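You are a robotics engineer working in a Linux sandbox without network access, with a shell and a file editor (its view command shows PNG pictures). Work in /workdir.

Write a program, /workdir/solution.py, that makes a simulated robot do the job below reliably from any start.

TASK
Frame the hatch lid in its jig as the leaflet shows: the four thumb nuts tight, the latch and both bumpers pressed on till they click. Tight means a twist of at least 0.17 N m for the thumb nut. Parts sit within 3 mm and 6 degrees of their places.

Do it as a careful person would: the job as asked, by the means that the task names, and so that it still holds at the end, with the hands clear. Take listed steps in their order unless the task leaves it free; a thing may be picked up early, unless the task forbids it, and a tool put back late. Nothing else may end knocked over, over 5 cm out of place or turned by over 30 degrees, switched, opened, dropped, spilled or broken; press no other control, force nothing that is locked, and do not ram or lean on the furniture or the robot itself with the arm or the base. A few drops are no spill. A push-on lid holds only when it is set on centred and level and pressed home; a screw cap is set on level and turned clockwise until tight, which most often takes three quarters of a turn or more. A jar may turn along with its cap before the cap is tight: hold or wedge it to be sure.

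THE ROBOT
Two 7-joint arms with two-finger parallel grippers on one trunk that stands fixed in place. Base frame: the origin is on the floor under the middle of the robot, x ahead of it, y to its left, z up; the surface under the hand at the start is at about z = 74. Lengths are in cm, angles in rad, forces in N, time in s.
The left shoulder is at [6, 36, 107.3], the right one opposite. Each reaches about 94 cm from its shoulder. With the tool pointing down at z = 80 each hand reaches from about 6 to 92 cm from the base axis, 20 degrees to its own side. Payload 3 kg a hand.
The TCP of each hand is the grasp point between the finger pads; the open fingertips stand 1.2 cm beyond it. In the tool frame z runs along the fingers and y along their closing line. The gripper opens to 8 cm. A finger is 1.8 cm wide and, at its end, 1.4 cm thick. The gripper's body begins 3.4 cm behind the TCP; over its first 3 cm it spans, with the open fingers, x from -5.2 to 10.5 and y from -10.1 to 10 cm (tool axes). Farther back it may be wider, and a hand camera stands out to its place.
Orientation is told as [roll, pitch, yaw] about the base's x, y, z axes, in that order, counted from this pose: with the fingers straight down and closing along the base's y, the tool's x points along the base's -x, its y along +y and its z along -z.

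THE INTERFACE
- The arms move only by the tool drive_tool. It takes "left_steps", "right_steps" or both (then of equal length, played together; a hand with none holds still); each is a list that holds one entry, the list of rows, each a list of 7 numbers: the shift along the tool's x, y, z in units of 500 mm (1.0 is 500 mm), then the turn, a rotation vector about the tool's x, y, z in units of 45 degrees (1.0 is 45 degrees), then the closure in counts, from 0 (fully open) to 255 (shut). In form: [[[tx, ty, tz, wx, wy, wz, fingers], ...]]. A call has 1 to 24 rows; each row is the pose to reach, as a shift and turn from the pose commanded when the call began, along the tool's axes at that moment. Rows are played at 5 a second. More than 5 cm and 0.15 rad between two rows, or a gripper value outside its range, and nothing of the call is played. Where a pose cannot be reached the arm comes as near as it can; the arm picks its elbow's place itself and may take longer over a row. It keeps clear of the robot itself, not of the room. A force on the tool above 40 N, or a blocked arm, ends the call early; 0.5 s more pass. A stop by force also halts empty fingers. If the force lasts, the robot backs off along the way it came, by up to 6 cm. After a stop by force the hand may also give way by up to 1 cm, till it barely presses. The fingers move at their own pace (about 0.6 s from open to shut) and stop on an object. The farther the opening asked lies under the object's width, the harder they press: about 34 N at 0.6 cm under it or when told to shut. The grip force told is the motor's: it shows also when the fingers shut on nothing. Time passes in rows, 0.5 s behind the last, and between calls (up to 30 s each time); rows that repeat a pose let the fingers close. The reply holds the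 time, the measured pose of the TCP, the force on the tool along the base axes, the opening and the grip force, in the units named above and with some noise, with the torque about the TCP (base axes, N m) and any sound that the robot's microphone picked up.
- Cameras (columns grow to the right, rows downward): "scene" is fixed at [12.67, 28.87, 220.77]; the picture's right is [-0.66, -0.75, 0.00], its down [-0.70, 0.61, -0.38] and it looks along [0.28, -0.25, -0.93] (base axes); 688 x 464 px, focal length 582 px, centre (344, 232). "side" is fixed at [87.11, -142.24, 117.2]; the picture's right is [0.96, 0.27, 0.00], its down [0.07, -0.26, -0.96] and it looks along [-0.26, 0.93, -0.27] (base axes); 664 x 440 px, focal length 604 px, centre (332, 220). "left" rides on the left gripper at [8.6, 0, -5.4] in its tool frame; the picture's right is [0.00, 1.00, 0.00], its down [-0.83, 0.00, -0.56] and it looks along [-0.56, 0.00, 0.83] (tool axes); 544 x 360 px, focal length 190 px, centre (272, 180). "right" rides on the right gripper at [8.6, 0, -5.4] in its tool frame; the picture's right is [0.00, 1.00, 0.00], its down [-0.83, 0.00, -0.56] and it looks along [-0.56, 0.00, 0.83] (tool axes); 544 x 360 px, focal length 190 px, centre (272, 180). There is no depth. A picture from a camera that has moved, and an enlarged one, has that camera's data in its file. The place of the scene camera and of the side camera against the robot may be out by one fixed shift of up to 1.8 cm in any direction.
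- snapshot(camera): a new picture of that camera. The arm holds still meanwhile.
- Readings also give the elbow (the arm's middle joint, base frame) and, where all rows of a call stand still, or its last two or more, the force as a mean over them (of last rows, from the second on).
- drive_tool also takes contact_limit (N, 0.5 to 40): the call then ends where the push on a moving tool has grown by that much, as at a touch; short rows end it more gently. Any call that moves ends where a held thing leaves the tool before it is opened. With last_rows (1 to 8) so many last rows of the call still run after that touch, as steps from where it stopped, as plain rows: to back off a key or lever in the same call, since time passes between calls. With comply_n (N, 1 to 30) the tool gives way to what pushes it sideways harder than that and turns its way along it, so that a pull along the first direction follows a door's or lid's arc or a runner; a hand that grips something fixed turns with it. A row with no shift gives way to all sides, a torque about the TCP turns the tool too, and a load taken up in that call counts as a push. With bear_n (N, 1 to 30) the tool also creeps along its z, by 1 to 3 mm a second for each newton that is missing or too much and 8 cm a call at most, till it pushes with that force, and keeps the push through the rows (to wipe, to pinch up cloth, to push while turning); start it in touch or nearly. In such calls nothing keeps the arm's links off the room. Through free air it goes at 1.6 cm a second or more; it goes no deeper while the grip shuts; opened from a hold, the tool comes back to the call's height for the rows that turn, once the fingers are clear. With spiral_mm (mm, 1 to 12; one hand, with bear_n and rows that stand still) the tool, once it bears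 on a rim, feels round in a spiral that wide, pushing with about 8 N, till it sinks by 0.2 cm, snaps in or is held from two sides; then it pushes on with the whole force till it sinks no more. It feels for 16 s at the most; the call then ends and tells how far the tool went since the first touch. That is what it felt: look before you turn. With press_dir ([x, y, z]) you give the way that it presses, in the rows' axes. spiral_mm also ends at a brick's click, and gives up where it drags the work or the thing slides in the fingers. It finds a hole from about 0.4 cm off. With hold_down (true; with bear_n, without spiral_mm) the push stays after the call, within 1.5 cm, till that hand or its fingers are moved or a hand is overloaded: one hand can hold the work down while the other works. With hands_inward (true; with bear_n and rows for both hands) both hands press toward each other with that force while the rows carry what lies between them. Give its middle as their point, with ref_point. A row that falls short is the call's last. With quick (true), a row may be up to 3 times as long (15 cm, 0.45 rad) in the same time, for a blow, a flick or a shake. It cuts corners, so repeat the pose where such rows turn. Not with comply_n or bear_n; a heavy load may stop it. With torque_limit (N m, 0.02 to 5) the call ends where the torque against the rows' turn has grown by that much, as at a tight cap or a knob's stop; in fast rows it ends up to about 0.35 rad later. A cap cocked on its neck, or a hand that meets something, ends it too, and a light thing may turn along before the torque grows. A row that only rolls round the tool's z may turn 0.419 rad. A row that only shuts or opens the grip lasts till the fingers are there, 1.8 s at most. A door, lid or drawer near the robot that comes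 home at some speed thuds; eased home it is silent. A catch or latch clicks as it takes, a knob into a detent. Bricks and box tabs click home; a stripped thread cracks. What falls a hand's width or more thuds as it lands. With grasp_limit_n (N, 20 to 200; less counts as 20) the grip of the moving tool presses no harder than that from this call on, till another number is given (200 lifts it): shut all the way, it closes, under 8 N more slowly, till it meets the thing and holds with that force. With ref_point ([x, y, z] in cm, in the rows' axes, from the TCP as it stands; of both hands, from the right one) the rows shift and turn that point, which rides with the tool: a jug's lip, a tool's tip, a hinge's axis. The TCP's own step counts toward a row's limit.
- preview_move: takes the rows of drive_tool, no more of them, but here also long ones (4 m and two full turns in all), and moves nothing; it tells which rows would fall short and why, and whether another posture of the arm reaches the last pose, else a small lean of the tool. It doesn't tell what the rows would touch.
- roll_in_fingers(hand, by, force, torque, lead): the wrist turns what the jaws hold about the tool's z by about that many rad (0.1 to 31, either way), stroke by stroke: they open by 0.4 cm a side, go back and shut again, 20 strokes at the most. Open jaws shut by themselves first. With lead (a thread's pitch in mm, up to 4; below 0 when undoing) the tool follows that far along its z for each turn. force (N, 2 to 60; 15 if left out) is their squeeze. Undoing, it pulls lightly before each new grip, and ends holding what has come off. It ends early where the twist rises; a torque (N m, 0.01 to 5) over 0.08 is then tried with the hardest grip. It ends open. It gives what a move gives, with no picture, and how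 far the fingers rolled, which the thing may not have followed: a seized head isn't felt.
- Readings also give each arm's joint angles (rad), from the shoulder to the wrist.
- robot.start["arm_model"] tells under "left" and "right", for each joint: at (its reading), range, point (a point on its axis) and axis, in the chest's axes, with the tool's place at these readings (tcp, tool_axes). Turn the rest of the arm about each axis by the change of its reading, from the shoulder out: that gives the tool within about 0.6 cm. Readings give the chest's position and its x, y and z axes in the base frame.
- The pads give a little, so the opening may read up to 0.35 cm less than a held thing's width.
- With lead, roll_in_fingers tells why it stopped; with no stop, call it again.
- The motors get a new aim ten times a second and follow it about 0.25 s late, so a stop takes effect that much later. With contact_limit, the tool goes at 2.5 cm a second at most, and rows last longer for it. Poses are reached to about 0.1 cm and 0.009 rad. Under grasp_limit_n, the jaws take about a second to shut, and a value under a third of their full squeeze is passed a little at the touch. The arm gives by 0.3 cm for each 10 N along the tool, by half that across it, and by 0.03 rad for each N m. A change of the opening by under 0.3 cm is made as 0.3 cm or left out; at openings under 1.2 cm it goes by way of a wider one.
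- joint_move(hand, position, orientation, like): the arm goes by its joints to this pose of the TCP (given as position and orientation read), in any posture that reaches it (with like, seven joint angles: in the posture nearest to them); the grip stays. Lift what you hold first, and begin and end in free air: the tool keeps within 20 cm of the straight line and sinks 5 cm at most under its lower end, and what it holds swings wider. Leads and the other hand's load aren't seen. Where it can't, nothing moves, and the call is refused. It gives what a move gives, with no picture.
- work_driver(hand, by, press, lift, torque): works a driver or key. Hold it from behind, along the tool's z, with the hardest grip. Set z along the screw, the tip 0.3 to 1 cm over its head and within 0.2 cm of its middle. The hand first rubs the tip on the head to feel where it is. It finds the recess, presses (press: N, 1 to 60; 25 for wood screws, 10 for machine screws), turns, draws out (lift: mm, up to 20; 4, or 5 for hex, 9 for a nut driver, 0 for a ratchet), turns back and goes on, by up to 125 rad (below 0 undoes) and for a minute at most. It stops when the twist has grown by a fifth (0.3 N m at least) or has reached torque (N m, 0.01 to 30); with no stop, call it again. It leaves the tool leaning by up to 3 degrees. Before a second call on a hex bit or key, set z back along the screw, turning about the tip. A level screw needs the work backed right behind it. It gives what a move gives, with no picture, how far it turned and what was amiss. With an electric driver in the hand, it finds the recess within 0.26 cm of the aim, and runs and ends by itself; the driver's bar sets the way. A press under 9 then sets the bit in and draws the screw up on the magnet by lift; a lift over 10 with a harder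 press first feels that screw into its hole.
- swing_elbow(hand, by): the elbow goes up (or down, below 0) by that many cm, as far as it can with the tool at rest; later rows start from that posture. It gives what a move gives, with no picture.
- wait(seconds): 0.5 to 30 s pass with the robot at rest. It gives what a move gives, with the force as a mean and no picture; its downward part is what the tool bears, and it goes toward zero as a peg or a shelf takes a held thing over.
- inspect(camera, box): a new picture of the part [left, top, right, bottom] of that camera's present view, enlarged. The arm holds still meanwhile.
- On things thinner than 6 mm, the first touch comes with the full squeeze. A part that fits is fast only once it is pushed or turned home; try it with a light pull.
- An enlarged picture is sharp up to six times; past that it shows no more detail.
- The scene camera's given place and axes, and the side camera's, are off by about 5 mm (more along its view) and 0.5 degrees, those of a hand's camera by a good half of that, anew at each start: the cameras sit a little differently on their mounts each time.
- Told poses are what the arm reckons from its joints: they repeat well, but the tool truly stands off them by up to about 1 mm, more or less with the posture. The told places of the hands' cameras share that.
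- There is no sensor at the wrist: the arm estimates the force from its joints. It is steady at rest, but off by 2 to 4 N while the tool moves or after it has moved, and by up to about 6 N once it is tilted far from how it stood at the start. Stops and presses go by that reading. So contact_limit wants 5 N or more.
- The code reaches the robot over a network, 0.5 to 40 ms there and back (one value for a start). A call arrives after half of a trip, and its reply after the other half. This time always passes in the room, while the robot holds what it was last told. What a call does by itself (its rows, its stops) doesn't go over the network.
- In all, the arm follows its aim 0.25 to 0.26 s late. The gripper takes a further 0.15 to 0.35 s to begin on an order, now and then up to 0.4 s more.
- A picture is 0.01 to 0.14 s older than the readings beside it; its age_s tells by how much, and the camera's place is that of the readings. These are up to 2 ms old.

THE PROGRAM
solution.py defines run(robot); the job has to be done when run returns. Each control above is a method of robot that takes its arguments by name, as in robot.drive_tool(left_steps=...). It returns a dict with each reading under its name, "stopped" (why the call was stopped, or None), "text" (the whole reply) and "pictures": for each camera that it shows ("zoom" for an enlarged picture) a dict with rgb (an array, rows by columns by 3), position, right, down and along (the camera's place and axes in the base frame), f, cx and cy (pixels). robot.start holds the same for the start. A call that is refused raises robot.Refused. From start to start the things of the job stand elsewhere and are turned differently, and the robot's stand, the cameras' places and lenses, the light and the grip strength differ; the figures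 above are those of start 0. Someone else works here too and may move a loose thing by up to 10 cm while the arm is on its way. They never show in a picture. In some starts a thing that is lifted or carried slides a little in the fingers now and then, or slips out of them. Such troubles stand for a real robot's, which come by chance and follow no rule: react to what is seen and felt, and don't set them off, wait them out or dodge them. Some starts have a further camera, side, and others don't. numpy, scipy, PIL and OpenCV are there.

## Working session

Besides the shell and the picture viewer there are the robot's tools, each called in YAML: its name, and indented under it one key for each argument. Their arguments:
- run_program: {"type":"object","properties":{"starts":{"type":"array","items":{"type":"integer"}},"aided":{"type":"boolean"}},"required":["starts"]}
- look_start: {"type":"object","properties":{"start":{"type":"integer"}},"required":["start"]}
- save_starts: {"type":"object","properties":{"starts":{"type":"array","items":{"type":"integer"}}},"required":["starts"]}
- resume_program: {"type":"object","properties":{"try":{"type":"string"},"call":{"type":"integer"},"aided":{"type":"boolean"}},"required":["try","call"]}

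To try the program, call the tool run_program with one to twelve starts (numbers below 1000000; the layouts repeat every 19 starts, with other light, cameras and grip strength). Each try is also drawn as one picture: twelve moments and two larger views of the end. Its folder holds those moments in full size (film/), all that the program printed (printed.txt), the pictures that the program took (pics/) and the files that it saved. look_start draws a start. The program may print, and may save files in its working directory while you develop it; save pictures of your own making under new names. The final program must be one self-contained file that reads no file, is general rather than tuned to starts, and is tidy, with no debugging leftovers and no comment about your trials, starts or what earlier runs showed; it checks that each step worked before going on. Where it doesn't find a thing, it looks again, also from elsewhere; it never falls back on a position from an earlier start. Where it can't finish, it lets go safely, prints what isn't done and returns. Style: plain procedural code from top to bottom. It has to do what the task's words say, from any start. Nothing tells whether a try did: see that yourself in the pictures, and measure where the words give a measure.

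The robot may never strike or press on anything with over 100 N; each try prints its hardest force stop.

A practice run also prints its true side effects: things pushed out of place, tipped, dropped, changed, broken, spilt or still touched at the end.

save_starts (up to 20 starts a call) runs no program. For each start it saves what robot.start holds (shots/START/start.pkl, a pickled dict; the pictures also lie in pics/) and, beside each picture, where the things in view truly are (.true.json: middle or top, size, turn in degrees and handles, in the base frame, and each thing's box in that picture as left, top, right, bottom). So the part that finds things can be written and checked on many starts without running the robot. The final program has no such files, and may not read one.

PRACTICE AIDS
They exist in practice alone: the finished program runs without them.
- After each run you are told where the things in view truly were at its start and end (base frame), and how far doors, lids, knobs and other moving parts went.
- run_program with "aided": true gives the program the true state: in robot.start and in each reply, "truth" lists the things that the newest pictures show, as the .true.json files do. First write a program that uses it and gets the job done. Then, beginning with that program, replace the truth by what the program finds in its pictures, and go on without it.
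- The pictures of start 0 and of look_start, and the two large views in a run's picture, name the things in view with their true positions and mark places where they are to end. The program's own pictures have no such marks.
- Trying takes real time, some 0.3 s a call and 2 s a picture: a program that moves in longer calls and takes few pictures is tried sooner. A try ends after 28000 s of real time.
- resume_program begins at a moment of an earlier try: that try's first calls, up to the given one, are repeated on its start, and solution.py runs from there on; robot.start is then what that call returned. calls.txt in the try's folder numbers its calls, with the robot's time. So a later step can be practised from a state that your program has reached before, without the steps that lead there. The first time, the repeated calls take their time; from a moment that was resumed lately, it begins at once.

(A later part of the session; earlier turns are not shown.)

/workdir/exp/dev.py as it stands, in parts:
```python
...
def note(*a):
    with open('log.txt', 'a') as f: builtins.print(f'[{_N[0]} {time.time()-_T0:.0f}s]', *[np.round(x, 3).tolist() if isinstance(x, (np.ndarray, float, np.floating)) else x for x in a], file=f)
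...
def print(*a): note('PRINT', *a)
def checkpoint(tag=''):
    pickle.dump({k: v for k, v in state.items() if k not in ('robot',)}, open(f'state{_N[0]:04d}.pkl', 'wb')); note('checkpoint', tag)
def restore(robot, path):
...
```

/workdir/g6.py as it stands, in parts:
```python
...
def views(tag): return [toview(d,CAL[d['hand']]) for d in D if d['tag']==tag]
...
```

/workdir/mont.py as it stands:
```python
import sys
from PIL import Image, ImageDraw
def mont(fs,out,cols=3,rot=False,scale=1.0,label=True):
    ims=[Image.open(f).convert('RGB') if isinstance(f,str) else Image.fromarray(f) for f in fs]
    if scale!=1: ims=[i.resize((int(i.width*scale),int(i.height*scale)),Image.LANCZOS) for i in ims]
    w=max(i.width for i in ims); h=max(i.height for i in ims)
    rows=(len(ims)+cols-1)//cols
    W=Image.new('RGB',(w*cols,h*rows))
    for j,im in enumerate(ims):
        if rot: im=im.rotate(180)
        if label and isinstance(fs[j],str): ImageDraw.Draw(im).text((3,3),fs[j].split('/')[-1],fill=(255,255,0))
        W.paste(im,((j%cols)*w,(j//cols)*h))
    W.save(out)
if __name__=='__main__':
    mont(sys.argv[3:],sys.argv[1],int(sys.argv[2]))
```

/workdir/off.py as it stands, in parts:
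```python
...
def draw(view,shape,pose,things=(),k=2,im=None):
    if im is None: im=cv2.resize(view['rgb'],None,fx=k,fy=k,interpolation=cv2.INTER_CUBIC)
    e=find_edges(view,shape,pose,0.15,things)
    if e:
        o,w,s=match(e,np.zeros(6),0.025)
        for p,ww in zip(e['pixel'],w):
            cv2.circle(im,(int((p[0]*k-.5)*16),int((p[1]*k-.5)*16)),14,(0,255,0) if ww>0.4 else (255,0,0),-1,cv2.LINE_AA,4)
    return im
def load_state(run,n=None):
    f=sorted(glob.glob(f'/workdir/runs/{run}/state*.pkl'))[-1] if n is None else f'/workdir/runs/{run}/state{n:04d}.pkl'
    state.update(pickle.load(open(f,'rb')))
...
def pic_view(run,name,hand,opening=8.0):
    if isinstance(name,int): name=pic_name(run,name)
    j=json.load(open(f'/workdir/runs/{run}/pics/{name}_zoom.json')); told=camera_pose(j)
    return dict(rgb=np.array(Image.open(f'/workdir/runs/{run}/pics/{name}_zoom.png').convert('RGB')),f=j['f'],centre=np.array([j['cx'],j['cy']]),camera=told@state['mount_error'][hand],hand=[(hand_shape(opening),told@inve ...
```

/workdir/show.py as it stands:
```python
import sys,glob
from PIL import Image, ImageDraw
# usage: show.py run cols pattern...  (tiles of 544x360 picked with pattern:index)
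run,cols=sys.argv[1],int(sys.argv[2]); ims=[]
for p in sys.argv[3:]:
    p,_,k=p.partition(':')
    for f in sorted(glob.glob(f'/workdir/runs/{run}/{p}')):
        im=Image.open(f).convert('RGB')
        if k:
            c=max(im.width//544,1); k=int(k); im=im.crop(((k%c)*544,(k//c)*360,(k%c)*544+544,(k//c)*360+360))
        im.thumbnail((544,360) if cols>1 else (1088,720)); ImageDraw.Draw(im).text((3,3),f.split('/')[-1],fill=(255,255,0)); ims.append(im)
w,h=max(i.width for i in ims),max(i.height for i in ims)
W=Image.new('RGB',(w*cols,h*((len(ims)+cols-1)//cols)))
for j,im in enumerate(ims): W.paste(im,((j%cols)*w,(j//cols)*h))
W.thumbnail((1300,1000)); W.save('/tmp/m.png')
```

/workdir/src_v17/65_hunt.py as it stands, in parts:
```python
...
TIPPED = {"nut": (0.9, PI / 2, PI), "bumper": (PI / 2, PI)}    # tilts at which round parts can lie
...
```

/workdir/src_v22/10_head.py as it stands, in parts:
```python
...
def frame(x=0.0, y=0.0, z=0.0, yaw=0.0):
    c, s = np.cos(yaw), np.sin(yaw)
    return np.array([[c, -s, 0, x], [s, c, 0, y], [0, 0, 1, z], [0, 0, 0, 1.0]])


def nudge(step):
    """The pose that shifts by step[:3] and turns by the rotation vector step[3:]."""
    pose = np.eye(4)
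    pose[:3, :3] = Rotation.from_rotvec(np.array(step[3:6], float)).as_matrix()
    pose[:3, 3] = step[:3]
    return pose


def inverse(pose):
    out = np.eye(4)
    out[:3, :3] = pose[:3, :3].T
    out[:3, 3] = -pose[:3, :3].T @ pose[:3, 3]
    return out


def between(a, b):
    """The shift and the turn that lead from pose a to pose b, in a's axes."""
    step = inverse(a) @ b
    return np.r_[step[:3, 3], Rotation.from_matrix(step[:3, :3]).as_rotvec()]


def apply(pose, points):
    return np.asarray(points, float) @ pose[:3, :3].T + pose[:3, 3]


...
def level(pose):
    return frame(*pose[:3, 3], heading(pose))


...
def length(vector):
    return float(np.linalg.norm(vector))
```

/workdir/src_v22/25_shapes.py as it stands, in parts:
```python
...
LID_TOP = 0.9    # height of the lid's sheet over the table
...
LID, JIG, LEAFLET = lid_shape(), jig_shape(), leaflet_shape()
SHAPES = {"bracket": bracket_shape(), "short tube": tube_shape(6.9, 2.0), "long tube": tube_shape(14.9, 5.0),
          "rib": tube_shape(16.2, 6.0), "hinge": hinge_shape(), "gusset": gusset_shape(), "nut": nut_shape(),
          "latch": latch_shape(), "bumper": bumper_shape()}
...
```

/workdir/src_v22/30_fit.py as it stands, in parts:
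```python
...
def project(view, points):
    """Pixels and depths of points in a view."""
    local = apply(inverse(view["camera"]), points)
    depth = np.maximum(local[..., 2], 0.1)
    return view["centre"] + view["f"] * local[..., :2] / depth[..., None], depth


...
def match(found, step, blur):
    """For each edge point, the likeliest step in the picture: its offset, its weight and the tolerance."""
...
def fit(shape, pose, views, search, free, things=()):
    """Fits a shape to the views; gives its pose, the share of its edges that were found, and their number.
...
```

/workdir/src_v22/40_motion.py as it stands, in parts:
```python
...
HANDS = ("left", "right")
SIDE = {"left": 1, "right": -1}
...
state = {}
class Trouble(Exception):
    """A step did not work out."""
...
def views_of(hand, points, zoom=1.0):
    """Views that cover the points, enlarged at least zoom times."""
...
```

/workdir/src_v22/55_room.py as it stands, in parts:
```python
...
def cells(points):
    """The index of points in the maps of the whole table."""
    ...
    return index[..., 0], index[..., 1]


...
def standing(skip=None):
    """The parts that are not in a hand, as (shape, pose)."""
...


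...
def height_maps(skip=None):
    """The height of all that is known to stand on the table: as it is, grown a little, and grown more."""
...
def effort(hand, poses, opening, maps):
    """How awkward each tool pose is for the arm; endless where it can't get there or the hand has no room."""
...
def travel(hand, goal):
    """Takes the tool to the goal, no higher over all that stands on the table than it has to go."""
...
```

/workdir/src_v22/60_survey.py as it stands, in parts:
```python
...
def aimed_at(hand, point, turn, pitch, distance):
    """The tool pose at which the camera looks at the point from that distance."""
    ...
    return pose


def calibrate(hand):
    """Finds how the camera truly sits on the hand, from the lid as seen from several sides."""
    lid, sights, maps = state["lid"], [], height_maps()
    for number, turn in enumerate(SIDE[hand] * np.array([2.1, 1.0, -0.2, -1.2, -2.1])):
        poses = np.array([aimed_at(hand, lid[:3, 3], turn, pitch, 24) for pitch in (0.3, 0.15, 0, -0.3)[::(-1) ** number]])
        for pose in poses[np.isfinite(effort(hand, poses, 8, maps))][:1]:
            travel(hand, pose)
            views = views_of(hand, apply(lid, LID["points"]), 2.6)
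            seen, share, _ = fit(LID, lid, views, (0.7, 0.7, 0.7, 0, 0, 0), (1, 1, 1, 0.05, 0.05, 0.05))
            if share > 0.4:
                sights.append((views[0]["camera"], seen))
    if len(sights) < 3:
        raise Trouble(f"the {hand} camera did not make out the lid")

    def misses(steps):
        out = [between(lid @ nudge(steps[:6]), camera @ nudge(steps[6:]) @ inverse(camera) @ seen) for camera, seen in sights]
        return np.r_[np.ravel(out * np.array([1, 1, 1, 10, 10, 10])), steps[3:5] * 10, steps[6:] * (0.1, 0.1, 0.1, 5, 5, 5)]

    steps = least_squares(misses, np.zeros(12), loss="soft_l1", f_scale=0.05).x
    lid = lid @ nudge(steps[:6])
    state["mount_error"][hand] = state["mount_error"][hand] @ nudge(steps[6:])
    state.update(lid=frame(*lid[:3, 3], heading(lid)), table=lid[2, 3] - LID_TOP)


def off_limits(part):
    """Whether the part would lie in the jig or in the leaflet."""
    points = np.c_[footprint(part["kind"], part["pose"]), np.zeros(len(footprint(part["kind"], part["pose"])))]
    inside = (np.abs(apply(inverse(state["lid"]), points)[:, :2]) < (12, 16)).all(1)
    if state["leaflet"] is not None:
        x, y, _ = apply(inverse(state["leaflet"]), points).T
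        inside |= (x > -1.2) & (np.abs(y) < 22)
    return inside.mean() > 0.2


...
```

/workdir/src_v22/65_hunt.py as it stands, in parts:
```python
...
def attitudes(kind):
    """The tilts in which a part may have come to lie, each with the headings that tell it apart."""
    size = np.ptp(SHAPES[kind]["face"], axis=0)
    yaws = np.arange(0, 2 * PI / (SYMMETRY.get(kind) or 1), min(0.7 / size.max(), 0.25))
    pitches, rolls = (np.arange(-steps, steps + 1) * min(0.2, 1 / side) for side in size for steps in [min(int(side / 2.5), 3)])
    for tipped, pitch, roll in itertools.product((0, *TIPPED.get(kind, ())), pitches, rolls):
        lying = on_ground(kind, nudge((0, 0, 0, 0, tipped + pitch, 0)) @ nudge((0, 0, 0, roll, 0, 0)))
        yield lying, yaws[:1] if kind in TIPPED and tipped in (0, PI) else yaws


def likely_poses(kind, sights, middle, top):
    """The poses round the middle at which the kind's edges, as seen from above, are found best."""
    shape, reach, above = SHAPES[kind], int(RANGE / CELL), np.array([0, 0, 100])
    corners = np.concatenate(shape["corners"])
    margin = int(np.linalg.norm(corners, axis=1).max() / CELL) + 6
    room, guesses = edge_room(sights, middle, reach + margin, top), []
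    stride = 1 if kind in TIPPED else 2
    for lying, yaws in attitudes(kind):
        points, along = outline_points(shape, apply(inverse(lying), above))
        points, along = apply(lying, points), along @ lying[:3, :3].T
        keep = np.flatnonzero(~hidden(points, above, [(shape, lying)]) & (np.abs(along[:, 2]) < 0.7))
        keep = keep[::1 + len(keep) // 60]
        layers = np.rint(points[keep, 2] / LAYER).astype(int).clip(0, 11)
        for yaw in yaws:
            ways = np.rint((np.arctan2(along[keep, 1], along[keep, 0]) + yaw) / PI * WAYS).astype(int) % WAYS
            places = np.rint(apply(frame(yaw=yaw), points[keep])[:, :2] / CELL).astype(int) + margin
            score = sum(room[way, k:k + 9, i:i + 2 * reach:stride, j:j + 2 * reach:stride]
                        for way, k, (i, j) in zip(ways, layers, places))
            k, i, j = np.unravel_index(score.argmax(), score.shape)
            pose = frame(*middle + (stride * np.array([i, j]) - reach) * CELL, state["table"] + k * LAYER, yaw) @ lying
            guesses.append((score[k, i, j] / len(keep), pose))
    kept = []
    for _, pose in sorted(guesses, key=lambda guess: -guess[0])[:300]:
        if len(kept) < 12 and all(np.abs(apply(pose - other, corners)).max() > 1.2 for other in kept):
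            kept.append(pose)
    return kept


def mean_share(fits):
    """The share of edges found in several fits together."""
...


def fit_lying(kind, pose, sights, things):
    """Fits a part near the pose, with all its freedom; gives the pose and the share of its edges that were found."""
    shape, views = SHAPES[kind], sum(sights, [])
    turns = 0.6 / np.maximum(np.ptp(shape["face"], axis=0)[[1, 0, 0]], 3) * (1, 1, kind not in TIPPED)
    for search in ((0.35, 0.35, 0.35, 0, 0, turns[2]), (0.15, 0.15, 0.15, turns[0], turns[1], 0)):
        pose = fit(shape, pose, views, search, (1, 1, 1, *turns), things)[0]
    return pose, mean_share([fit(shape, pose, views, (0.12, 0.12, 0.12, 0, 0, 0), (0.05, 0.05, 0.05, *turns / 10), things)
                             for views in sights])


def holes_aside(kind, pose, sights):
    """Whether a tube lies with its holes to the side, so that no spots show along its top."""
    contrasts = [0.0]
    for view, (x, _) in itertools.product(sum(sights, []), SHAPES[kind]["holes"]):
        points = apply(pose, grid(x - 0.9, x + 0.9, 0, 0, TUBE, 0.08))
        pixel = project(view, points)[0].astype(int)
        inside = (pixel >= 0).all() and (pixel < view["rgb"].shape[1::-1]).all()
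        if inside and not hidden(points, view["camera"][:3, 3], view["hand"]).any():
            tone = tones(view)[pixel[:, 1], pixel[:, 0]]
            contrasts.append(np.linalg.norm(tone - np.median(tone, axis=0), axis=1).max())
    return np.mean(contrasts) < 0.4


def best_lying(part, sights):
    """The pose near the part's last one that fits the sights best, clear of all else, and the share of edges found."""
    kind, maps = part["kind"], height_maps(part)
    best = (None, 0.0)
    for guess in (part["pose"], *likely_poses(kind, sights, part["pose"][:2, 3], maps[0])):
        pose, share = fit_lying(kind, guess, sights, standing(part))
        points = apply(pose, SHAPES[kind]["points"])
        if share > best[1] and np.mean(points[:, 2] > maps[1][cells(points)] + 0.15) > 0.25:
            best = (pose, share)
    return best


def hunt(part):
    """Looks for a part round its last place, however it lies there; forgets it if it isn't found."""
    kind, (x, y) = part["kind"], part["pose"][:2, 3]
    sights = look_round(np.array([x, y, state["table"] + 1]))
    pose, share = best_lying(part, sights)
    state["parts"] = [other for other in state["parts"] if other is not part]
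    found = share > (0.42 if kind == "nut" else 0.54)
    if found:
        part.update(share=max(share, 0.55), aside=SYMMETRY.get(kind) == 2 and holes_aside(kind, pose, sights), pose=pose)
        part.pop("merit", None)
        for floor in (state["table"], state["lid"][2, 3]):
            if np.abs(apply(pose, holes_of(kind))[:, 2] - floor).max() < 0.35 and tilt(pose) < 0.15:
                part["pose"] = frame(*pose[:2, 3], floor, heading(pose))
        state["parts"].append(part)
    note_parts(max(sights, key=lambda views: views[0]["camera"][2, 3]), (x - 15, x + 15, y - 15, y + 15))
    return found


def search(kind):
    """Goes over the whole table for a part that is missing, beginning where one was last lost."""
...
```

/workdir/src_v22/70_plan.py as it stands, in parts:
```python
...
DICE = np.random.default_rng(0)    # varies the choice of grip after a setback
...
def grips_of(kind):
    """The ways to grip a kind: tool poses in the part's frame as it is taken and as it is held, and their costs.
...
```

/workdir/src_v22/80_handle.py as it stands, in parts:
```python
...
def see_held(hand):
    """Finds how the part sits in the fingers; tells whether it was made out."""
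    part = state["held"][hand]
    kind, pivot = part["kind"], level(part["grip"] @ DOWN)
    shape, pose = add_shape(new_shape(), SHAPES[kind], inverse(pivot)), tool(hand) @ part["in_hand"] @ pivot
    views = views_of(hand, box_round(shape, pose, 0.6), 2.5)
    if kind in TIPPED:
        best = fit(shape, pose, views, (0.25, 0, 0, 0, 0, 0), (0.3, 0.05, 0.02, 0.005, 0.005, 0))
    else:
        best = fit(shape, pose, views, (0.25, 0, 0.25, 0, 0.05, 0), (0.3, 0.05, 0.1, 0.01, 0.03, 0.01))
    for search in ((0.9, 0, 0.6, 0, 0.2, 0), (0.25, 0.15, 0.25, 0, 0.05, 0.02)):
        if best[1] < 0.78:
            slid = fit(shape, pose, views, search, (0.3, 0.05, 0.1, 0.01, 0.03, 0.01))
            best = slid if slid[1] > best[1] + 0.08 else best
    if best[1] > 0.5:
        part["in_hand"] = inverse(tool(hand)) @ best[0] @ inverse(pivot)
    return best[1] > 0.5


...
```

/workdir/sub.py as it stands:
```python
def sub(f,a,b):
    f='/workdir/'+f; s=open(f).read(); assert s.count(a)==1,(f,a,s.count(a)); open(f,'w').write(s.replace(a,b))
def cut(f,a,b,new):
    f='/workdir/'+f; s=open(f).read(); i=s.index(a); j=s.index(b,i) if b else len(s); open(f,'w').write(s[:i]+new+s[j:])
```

View /tmp/m.png

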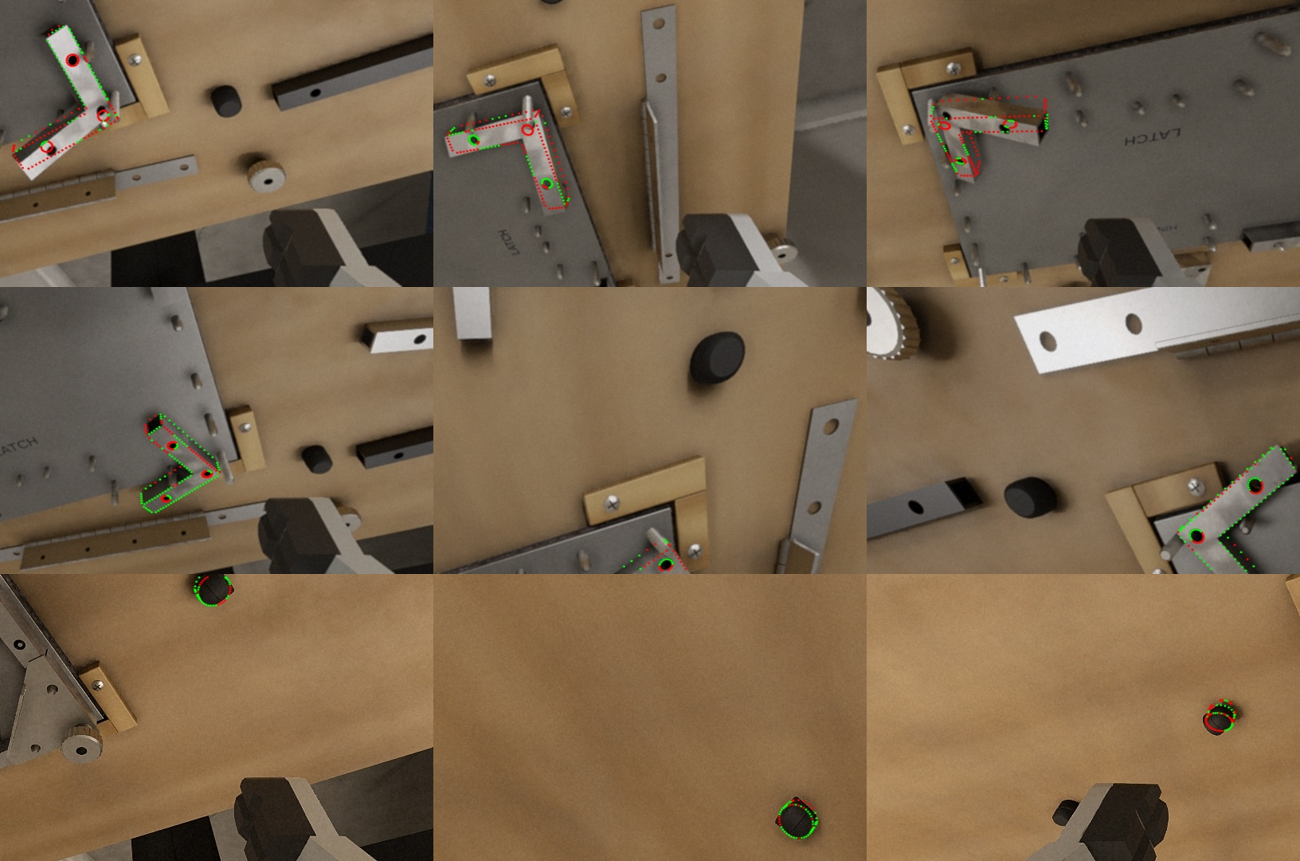

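```bash
cd /workdir && cat > t_h2.py <<'EOF'
from off import *
def p6(P): return np.r_[P[:3, 3], Rotation.from_matrix(P[:3, :3]).as_euler('xyz')].round(2).tolist()
def case(run,n):
    part,sights=pickle.load(open(f'runs/{run}/lost{n:04d}.pkl','rb'))
    st=[s for s in sorted(glob.glob(f'runs/{run}/state*.pkl')) if int(s[-8:-4])<=n][-1]; state.update(pickle.load(open(st,'rb')))
    me=min(state['parts'],key=lambda p:np.abs(p['pose']-part['pose']).max())
    return (me if np.abs(me['pose']-part['pose']).max()<1e-6 else part),sights
def mk(p): 
    P=np.eye(4); P[:3,:3]=Rotation.from_euler('xyz',p[3:]).as_matrix(); P[:3,3]=p[:3]; return P
if __name__=='__main__':
  for run,n,true in (('022_start72',153,[51.93,-11.6,75.0,0,0,.4]),('022_start64',944,[61.82,-24.05,74.88,3.05,1.53,-1.33])):
    me,sights=case(run,n); k=me['kind']
    pose,share=fit_lying(k,mk(true),sights,standing(me)); print('true',p6(pose),share,[round(fit(SHAPES[k],pose,v,(0.12,.12,.12,0,0,0),(.05,.05,.05,.01,.01,.01))[1],2) for v in sights], state['lid'][2,3])
    for g in likely_poses(k,sights,me['pose'][:2,3],height_maps(me)[0]):
        p,s=fit_lying(k,g,sights,standing(me)); print('  ',p6(g),p6(p),round(s,2))
    ims=[draw(min(vs,key=lambda v:length(project(v,pose[:3,3])[0]-(272,180))),SHAPES[k],pose,k=2) for vs in sights]
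    cs=[project(min(vs,key=lambda v:length(project(v,pose[:3,3])[0]-(272,180))),apply(pose,SHAPES[k]['points']).mean(0))[0]*2 for vs in sights]
    Image.fromarray(np.hstack([np.array(Image.fromarray(im).crop((c[0]-210,c[1]-180,c[0]+210,c[1]+180))) for im,c in zip(ims,cs)])).save(f'/tmp/c{n}.png')
  W=Image.new('RGB',(1260,720)); W.paste(Image.open('/tmp/c153.png'),(0,0)); W.paste(Image.open('/tmp/c944.png'),(0,360)); W.save('/tmp/m.png')
EOF
python3 t_h2.py
```

```text
true [52.09, -12.05, 74.42, 0.06, -0.16, 0.33] 0.18734111401904346 [0.24, 0.15, 0.17] 74.9350966741903
   [51.99, -11.44, 75.04, 0.33, 0.0, -0.1] [52.35, -11.45, 74.71, 0.38, -0.07, -0.02] 0.33
   [51.99, -12.44, 76.69, 0.17, 0.33, 0.12] [51.98, -11.96, 75.85, 0.29, 0.21, 0.08] 0.33
   [52.49, -11.44, 74.84, 0.33, -0.33, -0.22] [52.59, -11.52, 74.66, 0.33, -0.2, -0.06] 0.29
   [51.99, -11.94, 76.04, 0.0, 0.0, -0.1] [52.05, -12.08, 75.35, 0.07, -0.01, 0.01] 0.28
   [51.99, -11.94, 76.69, -0.17, 0.33, -0.1] [51.93, -12.2, 76.25, -0.08, 0.28, -0.02] 0.24
   [52.49, -12.44, 76.54, 0.17, 0.0, 0.12] [52.29, -11.93, 75.87, 0.28, -0.07, -0.02] 0.29
   [51.99, -12.44, 75.73, -0.17, 0.0, 0.0] [51.96, -12.28, 75.52, -0.07, 0.01, 0.01] 0.25
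   [52.49, -13.44, 75.24, 0.0, 0.0, 0.35] [52.45, -13.2, 74.86, 0.0, -0.03, 0.34] 0.2
   [51.49, -13.44, 75.24, 0.0, 0.0, 0.12] [51.55, -13.22, 74.56, 0.05, -0.02, 0.01] 0.29
   [52.49, -13.94, 75.87, -0.33, 0.17, 0.35] [52.77, -13.84, 75.49, -0.31, 0.16, 0.46] 0.18
   [51.99, -12.94, 76.69, -0.17, 0.33, 0.12] [52.16, -12.8, 76.61, -0.1, 0.26, 0.13] 0.23
   [51.99, -11.94, 74.75, 0.33, -0.17, 0.12] [51.64, -11.52, 74.71, 0.4, -0.13, -0.02] 0.27
true [61.83, -24.02, 74.92, 3.11, 1.46, -1.27] 0.6964949289316 [0.65, 0.72, 0.8] 74.91065989937259
   [61.71, -23.26, 75.45, 3.14, 0.0, 3.14] [61.6, -23.35, 75.17, 3.12, -0.07, -3.14] 0.49
   [61.71, -23.51, 74.41, 0.0, 0.0, 0.0] [61.69, -23.3, 74.47, 0.11, -0.25, -0.02] 0.48
   [62.21, -23.01, 75.26, 2.53, 1.57, 0.0] [62.11, -23.19, 74.84, -0.98, 1.56, 2.47] 0.42
   [60.71, -23.51, 75.26, -0.25, 1.57, 0.0] [60.85, -23.52, 74.78, -3.12, 1.53, -2.87] 0.43
   [61.46, -24.01, 75.26, -1.25, 1.57, 0.0] [61.4, -23.97, 74.91, -0.23, 1.49, 1.24] 0.34
   [61.21, -22.76, 75.26, 1.03, 1.57, 0.0] [61.32, -22.73, 74.92, 0.06, 1.45, -1.19] 0.47
   [61.96, -23.76, 75.26, -2.5, 1.57, 0.0] [62.06, -23.65, 75.13, -3.08, 1.43, -0.67] 0.32<sys>:0: UserWarning: Gimbal lock detected. Setting third angle to zero since it is not possible to uniquely determine all angles.
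```

View /tmp/m.png

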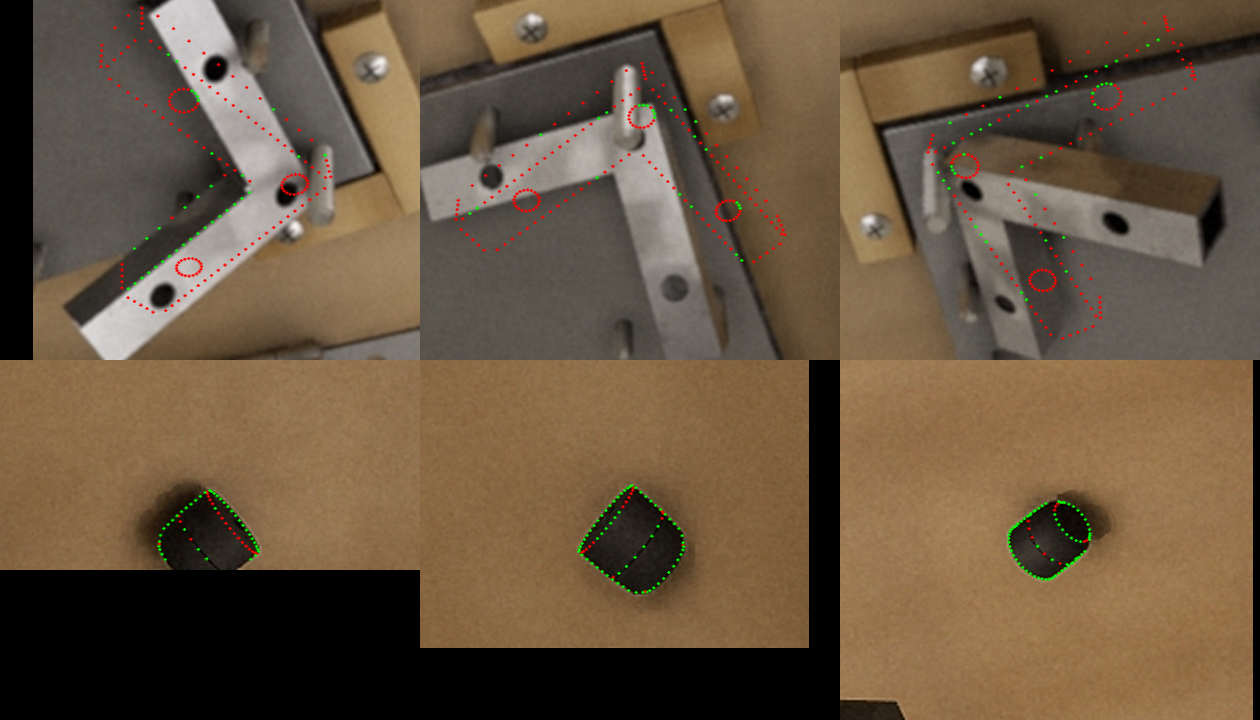

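```bash
cd /workdir && python3 show.py 022_start70 2 'f0165_41*' 'f0165_43*' && cp /tmp/m.png /tmp/m1.png && python3 show.py 022_start63 2 'f0480_115*:0' 'f0480_115*:1' && python3 -c "
from PIL import Image
a,b=Image.open('/tmp/m1.png'),Image.open('/tmp/m.png'); W=Image.new('RGB',(1088,720)); W.paste(a,(0,0)); W.paste(b,(0,360)); W.resize((870,576)).save('/tmp/m.png')"; grep -E "PLAN" runs/022_start63/log.txt | grep gusset | cut -c1-150
```

```text
[420 510s] PLAN gusset left [42.0, 55.5, 1.8] grip [2.93, 2.93, 1.65, 3.14, 0.0, 2.36] to [42.0, 17.9, -1.6] True
[439 535s] PLAN gusset left [51.3, 52.5, 1.7] grip [2.93, 2.93, 1.65, 3.14, 0.0, 2.36] to [42.0, 17.9, -1.6] True
[467 563s] PLAN gusset left [57.6, 47.5, 2.7] grip [2.93, 2.93, 1.65, 3.14, 0.0, -0.79] to [42.1, -7.9, 0.0] True
[499 606s] PLAN gusset left [38.2, 9.3, 1.5] grip [2.93, 2.93, 1.65, 3.14, 0.0, 2.36] to [42.1, -7.9, 0.0] True
```

View /tmp/m.png

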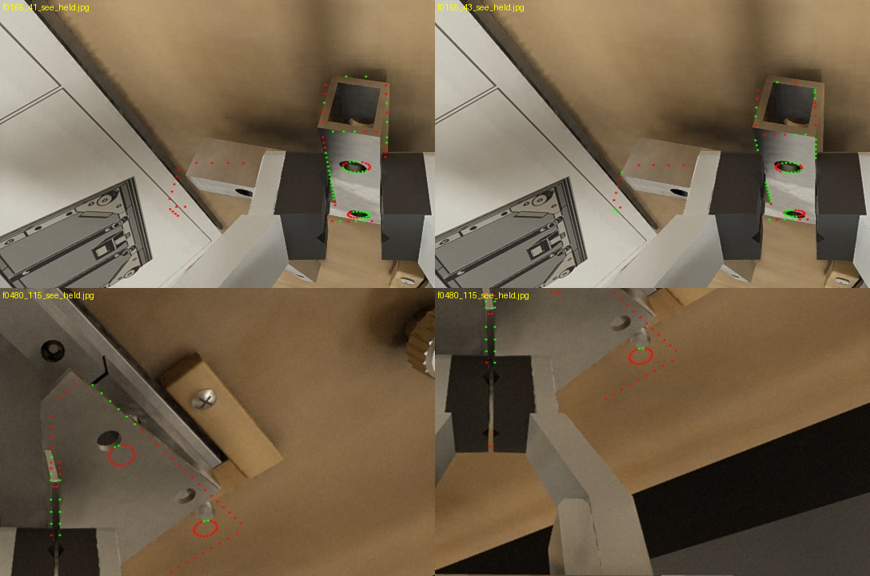

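```bash
cd /workdir && python3 - <<'EOF'
from sub import *
cut('src/60_survey.py','def calibrate(hand):','def off_limits','''def reconcile(hand, sights, search):
    """Corrects the lid's pose and the camera's place on the hand so that the sights agree; tells how many do."""
    lid = state["lid"]
    fits = [fit(LID, lid, views, (search, search, search, 0, 0, search / 30), (1, 1, 1, 0.05, 0.05, 0.05)) for views in sights]
    least = max(0.4, 0.75 * max(share for _, share, _ in fits))
    good = [(views[0]["camera"], seen) for views, (seen, share, _) in zip(sights, fits) if share > least]

    def misses(steps):
        out = [between(lid @ nudge(steps[:6]), camera @ nudge(steps[6:]) @ inverse(camera) @ seen) for camera, seen in good]
        return np.r_[np.ravel(out * np.array([1, 1, 1, 10, 10, 10])), steps[:6] * (0.1, 0.1, 0.1, 10, 10, 1),
                     steps[6:] * (0.1, 0.1, 0.1, 5, 5, 5)]

    if good:
        steps = least_squares(misses, np.zeros(12), loss="soft_l1", f_scale=0.05).x
        state["lid"] = level(lid @ nudge(steps[:6]))
        state["table"] = state["lid"][2, 3] - LID_TOP
        state["mount_error"][hand] = state["mount_error"][hand] @ nudge(steps[6:])
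        for view in sum(sights, []):
            view["camera"] = view["camera"] @ nudge(steps[6:])
    return len(good)


def calibrate(hand):
    """Finds how the camera truly sits on the hand, from the lid as seen from several sides."""
    sights, maps = [], height_maps()
    for distance in (24, 29, 20):
        for number, turn in enumerate(SIDE[hand] * np.array([2.1, 1.0, -0.2, -1.2, -2.1])):
            pitches = (0.3, 0.15, 0, -0.3)[::(-1) ** number]
            poses = np.array([aimed_at(hand, state["lid"][:3, 3], turn, pitch, distance) for pitch in pitches])
            for pose in poses[np.isfinite(effort(hand, poses, 8, maps))][:1]:
                travel(hand, pose)
                sights.append(views_of(hand, apply(state["lid"], LID["points"]), 2.6))
        if sights and reconcile(hand, sights, 0.7) and reconcile(hand, sights, 0.35) >= 3:
            return
    raise Trouble(f"the {hand} camera did not make out the lid")


''')
EOF
cat > t_cal.py <<'EOF'
from off import *
import re
for run in sys.argv[1:]:
    load_state(run); old={h:between(np.eye(4),state['mount_error'][h]) for h in HANDS}; oldlid=state['lid']
    L=[(int(m.group(1)),int(m.group(2))) for l in open(f'runs/{run}/log.txt') for m in [re.match(r'\[(\d+) .*calibrate.* (\d+)$',l.strip())] if m]
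    state['lid']=oldlid@frame(.2,-.2,.1,.004)
    for h,part in (('left',[x for x in L if x[0]<45]),('right',[x for x in L if x[0]>=45])):
        state['mount_error'][h]=np.eye(4)
        sights=[[pic_view(run,c,h) for c in range(n-k+1,n+1)] for n,k in part]
        out=[reconcile(h,sights,.7)]; m1=between(np.eye(4),state['mount_error'][h]); out.append(reconcile(h,sights,.35))
        m2=between(np.eye(4),state['mount_error'][h]); k=[1,1,1,100,100,100]
        print(run,h,out,((m1-old[h])*k).round(2),((m2-old[h])*k).round(2),(between(oldlid,state['lid'])*k)[[0,1,2,5]].round(2))
EOF
python3 t_cal.py 022_start71 022_start68 022_start62 021_start19
```

```text
022_start71 left [5, 5] [ 0.    0.   -0.   -0.   -0.    0.01] [-0.01 -0.   -0.   -0.    0.03 -0.03] [0.05 0.18 0.02 0.85]
022_start71 right [5, 5] [-0.26 -0.04 -0.01 -0.03  0.74 -0.05] [-0.28 -0.04 -0.01 -0.04  0.83 -0.19] [ 0.01 -0.01 -0.04  0.07]
022_start68 left [5, 5] [-0.    0.   -0.    0.    0.   -0.01] [-0.01 -0.    0.   -0.01  0.03 -0.04] [-0.06 -0.02 -0.02 -0.14]
022_start68 right [5, 5] [-0. -0.  0. -0.  0. -0.] [ 0.06 -0.03  0.02 -0.09 -0.2   0.12] [-0.01  0.01 -0.02 -0.11]
022_start62 left [5, 5] [-0.01  0.07 -0.17  0.03 -0.01 -0.03] [-0.02  0.07 -0.18  0.03  0.02 -0.04] [ 0.05 -0.02  0.02  0.04]
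022_start62 right [5, 5] [-0.  0. -0. -0.  0. -0.] [-0.   -0.01  0.01 -0.02  0.01 -0.04] [ 0.    0.   -0.01  0.04]
021_start19 left [4, 4] [ 0.    0.02 -0.    0.07 -0.07  0.36] [-0.01  0.01  0.01  0.04 -0.03  0.31] [ 0.01 -0.04 -0.07  0.02]
021_start19 right [5, 5] [-0. -0.  0. -0.  0. -0.] [ 0.01 -0.    0.   -0.01 -0.05  0.05] [ 0.    0.   -0.   -0.06]
```

```bash
cd /workdir && python3 - <<'EOF'
from sub import *
cut('src/80_handle.py','    for search in ((0.9, 0, 0.6, 0, 0.2, 0)','    if best[1] > 0.5:','''    for search in ((1.0, 0, 1.0, 0, 0.2, 0), (0.3, 0, 0.3, 0.25, 0.06, 0), (0.25, 0.15, 0.25, 0, 0.05, 0.02)):
        if best[1] < 0.78:
            slid = fit(shape, pose, views, search, (0.3, 0.05, 0.2, 0.01 + search[3] / 4, 0.05, 0.01))
            slid = fit(shape, slid[0], views, (0.25, 0, 0.25, 0, 0.05, 0), (0.3, 0.05, 0.1, 0.01 + search[3] / 8, 0.03, 0.01))
            best = slid if slid[1] > best[1] + 0.08 else best
''')
EOF
cat > t_held.py <<'EOF'
from off import *
import off
from t_h2 import mk,p6
ims=[]
for run,st,kind,hand,calls,g,w in (('022_start70',157,'bracket','right',[165],[3.45,-0.21,2.11,-2.89,.27,.07],1.2),('022_start63',467,'gusset','left',[479,480],[2.93,2.93,1.65,3.14,0,-.79],.1)):
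    load_state(run,st); taken,held,_=grips_of(kind); G=mk(g); i=np.abs(taken-G).sum((1,2)).argmin()
    views=[pic_view(run,c,hand,w) for c in calls]; T=views[0]['hand'][0][1]
    off.tool=lambda h:T; off.views_of=lambda *a:views
    part=dict(kind=kind,grip=held[i],in_hand=inverse(held[i])); state['held']={hand:part}
    f0=off.fit
    def f(*a):
        o=f0(*a); print('  ',between(a[1],o[0]).round(2),round(o[1],2),o[2]); return o
    off.fit=f; print(run,see_held(hand)); off.fit=f0
    ims.append(draw(views[0],SHAPES[kind],T@part['in_hand'],k=1))
Image.fromarray(np.hstack(ims)).save('/tmp/m.png')
EOF
python3 t_held.py 2>&1 | grep -v Warn
```

```text
   [-0.23  0.02 -0.1   0.   -0.   -0.  ] 0.35 94
   [ 0.65  0.01 -0.45 -0.   -0.03  0.  ] 0.44 93
   [-0.01  0.    0.   -0.   -0.    0.  ] 0.44 94
   [ 0.01 -0.06 -0.19  0.12 -0.    0.01] 0.58 116
   [-0.19 -0.03  0.07  0.01  0.01  0.01] 0.65 113
   [ 0.29 -0.   -0.31  0.   -0.01  0.03] 0.49 91
   [ 0.04 -0.   -0.   -0.    0.    0.  ] 0.49 92
022_start70 True
   [-0.31 -0.   -0.23  0.    0.06  0.  ] 0.23 155
   [-1.04 -0.02 -0.98 -0.   -0.01 -0.01] 0.29 156
   [-0.16 -0.    0.26  0.   -0.03 -0.01] 0.36 158
   [-0.32  0.   -0.28 -0.04  0.01  0.01] 0.31 155
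   [ 0.02  0.   -0.02  0.   -0.    0.  ] 0.33 155
   [-0.25  0.03 -0.23 -0.    0.07  0.02] 0.24 156
   [ 0.05 -0.01 -0.24  0.   -0.01  0.  ] 0.34 158
022_start63 False
```

View /tmp/m.png

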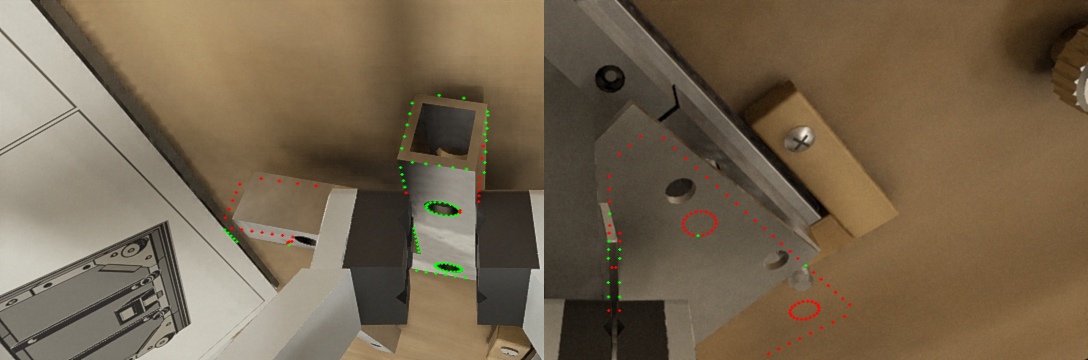

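```bash
cd /workdir && python3 - <<'EOF'
from sub import *
sub('src/65_hunt.py','''    pitches, rolls = (np.arange(-steps, steps + 1) * min(0.2, 1 / side) for side in size for steps in [min(int(side / 2.5), 3)])
''','''    pitches, rolls = (np.arange(-3, 4) * min(0.2, 1 / side) if side > 3 else [0] for side in size)
''')
sub('src/65_hunt.py','''    kept = []
    for _, pose in sorted(guesses, key=lambda guess: -guess[0])[:300]:
        if len(kept) < 12 and all(np.abs(apply(pose - other, corners)).max() > 1.2 for other in kept):
''','''    kept, (most, spacing) = [], (36, 0.5) if kind in TIPPED else (14, 1.2)
    for _, pose in sorted(guesses, key=lambda guess: -guess[0])[:300]:
        if len(kept) < most and all(np.abs(apply(pose - other, corners)).max() > spacing for other in kept):
''')
cut('src/65_hunt.py','def fit_lying(','def holes_aside','''def give_of(kind):
    """The turns about a part's three axes that move its ends by about 0.3 cm."""
    return 0.6 / np.maximum(np.ptp(SHAPES[kind]["face"], axis=0)[[1, 0, 0]], 2) * (1, 1, kind not in TIPPED)


def fit_lying(kind, pose, sights, things):
    """Fits a part near the pose, with all its freedom; gives the pose and the share of its edges that were found."""
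    shape, views, turns = SHAPES[kind], sum(sights, []), give_of(kind)
    for search in ((0.35, 0.35, 0.35, 0, 0, turns[2]), (0.15, 0.15, 0.15, turns[0], turns[1], 0)):
        pose = fit(shape, pose, views, search, (1, 1, 1, *turns), things)[0]
    return pose, mean_share([fit(shape, pose, views, (0.12, 0.12, 0.12, 0, 0, 0), (0.05, 0.05, 0.05, *turns / 10), things)
                             for views in sights])


''')
cut('src/65_hunt.py','def best_lying(','def hunt(','''def best_lying(part, sights):
    """The pose near the part's last one that fits the sights best, clear of all else, and the share of edges found."""
    kind, maps, fits = part["kind"], height_maps(part), []
    guesses = [part["pose"], *likely_poses(kind, sights, part["pose"][:2, 3], maps[0])]
    middle = frame(*SHAPES[kind]["points"].mean(0))
    for number in range(len(guesses) + 30):
        if number < len(guesses):
            guess = guesses[number]
        elif 0.25 < fits[0][1] < 0.66:    # the best fits so far are shaken up, in case a better one lies near
            guess = fits[number % 3][0] @ middle @ nudge(DICE.normal(0, (0.2, 0.2, 0.2, *give_of(kind)))) @ inverse(middle)
        else:
            break
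        pose, share = fit_lying(kind, guess, sights, standing(part))
        points = apply(pose, SHAPES[kind]["points"])
        clear = np.mean(points[:, 2] > maps[1][cells(points)] + 0.15) > 0.25
        fits = sorted([*fits, (pose, share * clear)], key=lambda found: -found[1])
    return fits[0]


''')
EOF
cat > t_hunt.py <<'EOF'
import warnings; warnings.simplefilter('ignore')
from t_h2 import *
from multiprocessing import Pool
def one(f):
    run=f.split('/')[1]; n=int(f[-8:-4]); me,sights=case(run,n); t=time.time()
    pose,share=best_lying(me,sights)
    old=[l.split('->')[1].strip() for l in open(f'runs/{run}/log.txt') if l.startswith(f'[{n} ') and '->' in l]
    same=old and abs(float(old[0].split()[-1])-share)<.04
    return f"{run[:3]}_{run[9:]}:{n} {me['kind']} {share:.2f} {time.time()-t:.0f}s "+('' if same else f"{p6(pose)} was {old and old[0]}\n")
if __name__=='__main__':
    cv2.setNumThreads(1)
    print(' | '.join(Pool(4).map(one,sys.argv[1:],1)))
EOF
nproc; OMP_NUM_THREADS=1 python3 t_hunt.py runs/017*/lost*.pkl runs/022_start{58,59,63,64,67,68,72}/lost*.pkl
```

```text
2
017_19:229 long tube 0.70 19s [73.48, -22.79, 74.05, -0.05, -0.0, 0.15] was []
 | 017_19:261 long tube 0.70 18s [67.28, -55.16, 74.05, 0.01, 0.0, 2.65] was []
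 | 017_19:308 long tube 0.75 17s [70.02, -5.03, 74.88, -0.03, 0.0, 1.57] was []
 | 017_19:388 long tube 0.80 15s [69.97, -4.94, 74.91, 0.0, -0.0, 1.57] was []
 | 017_27:456 nut 0.66 41s [71.31, -38.99, 74.0, -0.01, 0.01, 0.01] was []
 | 017_27:559 nut 0.65 39s [40.56, -24.48, 74.52, 0.04, 1.01, -0.61] was []
 | 017_28:238 short tube 0.82 11s [57.64, 40.34, 74.05, -0.0, -0.0, 0.36] was []
 | 017_28:344 rib 0.79 19s [71.88, -8.35, 75.09, -0.13, -0.16, 2.19] was []
 | 017_40:349 rib 0.85 16s [85.74, -19.13, 73.72, 0.0, 0.0, 1.71] was []
 | 017_40:436 hinge 0.75 34s [79.83, 5.11, 76.84, 0.05, 0.28, 0.02] was []
 | 017_42:263 long tube 0.86 13s [63.39, 2.99, 74.86, -0.0, 0.0, 1.56] was []
 | 022_58:220 short tube 0.48 31s [53.78, 41.39, 73.88, -0.11, -0.34, 2.42] was [53.87, 41.08, 73.96, -0.0, 0.0, 2.38] 0.73
 | 022_59:372 rib 0.54 39s [74.26, -8.31, 75.16, -0.01, 0.01, -0.0] was [81.04, -20.3, 73.96, -0.02, -0.0, 1.81] 0.77
 | 022_59:923 latch 0.48 34s [65.89, 5.12, 75.17, -0.03, -0.26, -0.0] was [65.2, 5.08, 74.9, 0.01, -0.01, -0.01] 0.7
 | 022_63:439 gusset 0.61 37s [51.12, 52.62, 74.43, -0.02, -0.01, 1.72] was [51.29, 52.48, 73.96, -0.0, 0.01, 1.72] 0.76
 | 022_63:499 gusset 0.39 33s [38.25, 9.6, 73.63, 0.03, -0.2, 1.56] was [38.18, 9.3, 73.94, 0.0, 0.01, 1.53] 0.79
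 | 022_64:195 bracket 0.56 36s [69.74, -6.12, 74.91, -0.0, -0.13, 1.09] was [69.66, -6.24, 74.92, 0.0, 0.0, 1.1] 0.83
 | 022_64:644 nut 0.74 19s  | 022_64:944 bumper 0.70 8s [61.83, -24.02, 74.92, -3.1, 1.46, -1.21] was [61.6, -23.35, 75.17, 3.12, -0.07, -3.14] 0.49
 | 022_64:988 bumper 0.35 26s  | 022_64:1006 bumper 0.41 29s  | 022_64:1023 bumper 0.37 23s [58.75, -2.08, 76.31, 2.97, 1.34, 1.33] was [56.61, -0.19, 77.43, -3.11, 1.54, 3.14] 0.31
 | 022_64:1041 bumper 0.35 26s [59.42, 4.8, 75.94, -2.38, 1.47, 0.8] was [55.68, 14.64, 75.91, -3.04, 1.54, -2.94] 0.31
 | 022_64:1060 bumper 0.46 25s [90.1, -6.19, 76.99, -2.79, 1.53, -2.85] was [91.5, -6.65, 76.52, 0.18, 1.52, -3.01] 0.39
 | 022_64:1077 bumper 0.45 25s [75.63, 14.23, 75.77, 2.33, 1.44, -2.35] was [72.78, 15.65, 75.06, 0.0, 1.56, -1.55] 0.37
 | 022_64:1093 bumper 0.77 8s  | 022_64:1120 bumper 0.42 27s [58.91, -2.42, 77.15, 3.08, 1.5, 1.49] was [65.96, -9.19, 75.02, 0.01, -0.0, -0.0] 0.75
 | 022_67:132 bracket 0.49 40s [68.21, 16.08, 73.89, 0.16, -0.02, -0.44] was [68.21, 16.19, 74.0, -0.01, -0.0, -0.52] 0.82
 | 022_67:304 long tube 0.67 39s [91.43, -25.34, 75.49, -2.38, 0.04, 1.53] was [79.82, -37.86, 76.1, -0.05, -0.28, 1.17] 0.83
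 | 022_67:361 rib 0.62 44s [67.48, -33.65, 74.03, 0.02, 0.07, 0.25] was [67.58, -33.63, 74.01, 0.01, 0.0, 0.21] 0.93
 | 022_67:388 rib 0.55 43s [65.49, -18.91, 75.48, 0.73, 0.0, -0.0] was [67.75, -32.73, 73.99, 0.01, 0.0, 0.35] 0.93
 | 022_67:594 nut 0.66 30s  | 022_67:941 latch 0.54 35s [82.08, -34.91, 74.16, -0.11, -0.02, -2.2] was [82.31, -35.05, 74.06, -0.0, 0.0, -2.18] 0.74
 | 022_68:270 long tube 0.61 40s [70.05, 2.03, 74.11, -0.02, -0.04, 1.9] was [70.13, 1.95, 73.97, 0.0, 0.0, 1.88] 0.75
 | 022_68:457 gusset 0.38 34s [52.46, 31.65, 73.84, -0.05, -0.16, -0.26] was [52.39, 31.69, 73.93, -0.01, 0.0, -0.24] 0.79
 | 022_72:153 bracket 0.56 37s [52.14, -11.41, 75.33, 0.61, 0.01, 0.02] was [51.98, -11.96, 75.85, 0.29, 0.21, 0.08] 0.33
 | 022_72:219 bracket 0.58 30s  | 022_72:257 bracket 0.47 24s [51.87, -11.34, 74.45, 0.43, -0.04, 0.4] was [51.93, -11.6, 75.0, -0.01, 0.02, 0.4] 0.56
 | 022_72:536 gusset 0.85 13s [70.44, 24.0, 74.11, 0.03, 0.0, -2.19] was [70.39, 23.91, 73.96, -0.0, -0.01, -2.2] 0.89
```

```bash
cd /workdir && python3 - <<'EOF'
from sub import *
cut('t_h2.py','    me=min(state','def mk','''    old=[eval(l.split('->')[1].split(']')[0]+']') for l in open(f'runs/{run}/log.txt') if l.startswith(f'[{n} ') and '-> [' in l]
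    state['parts']=[p for p in state['parts'] if not(p['kind']==part['kind'] and (np.abs(p['pose']-part['pose']).max()<1e-6 or old and length(p['pose'][:2,3]-old[0][:2])<.4))]
    return part,sights
''')
sub('exp/dev.py',"pickle.dump({k: v for k, v in state.items() if k not in ('robot',)}, open(f'state{_N[0]:04d}.pkl', 'wb')); note('checkpoint', tag)","pickle.dump({k: v for k, v in state.items() if k not in ('robot',)}, open(f'state{_N[0]:04d}.pkl', 'wb'))")
sub('t_hunt.py','Pool(4)','Pool(2)')
EOF
OMP_NUM_THREADS=1 python3 t_hunt.py runs/022_start{58,59,63,67,68,72}/lost*.pkl runs/022_start64/lost{0195,1120}.pkl
```

```text
022_58:220 short tube 0.73 5s  | 022_59:372 rib 0.78 7s  | 022_59:923 latch 0.70 7s  | 022_63:439 gusset 0.76 8s  | 022_63:499 gusset 0.79 8s  | 022_67:132 bracket 0.82 8s  | 022_67:304 long tube 0.83 7s  | 022_67:361 rib 0.93 7s  | 022_67:388 rib 0.93 6s  | 022_67:594 nut 0.66 10s  | 022_67:941 latch 0.74 7s  | 022_68:270 long tube 0.75 6s  | 022_68:457 gusset 0.79 8s  | 022_72:153 bracket 0.55 16s [52.15, -11.42, 75.33, 0.6, 0.01, 0.02] was [51.98, -11.96, 75.85, 0.29, 0.21, 0.08] 0.33
 | 022_72:219 bracket 0.61 15s  | 022_72:257 bracket 0.57 15s  | 022_72:536 gusset 0.89 8s  | 022_64:195 bracket 0.83 7s  | 022_64:1120 bumper 0.75 2s 
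```

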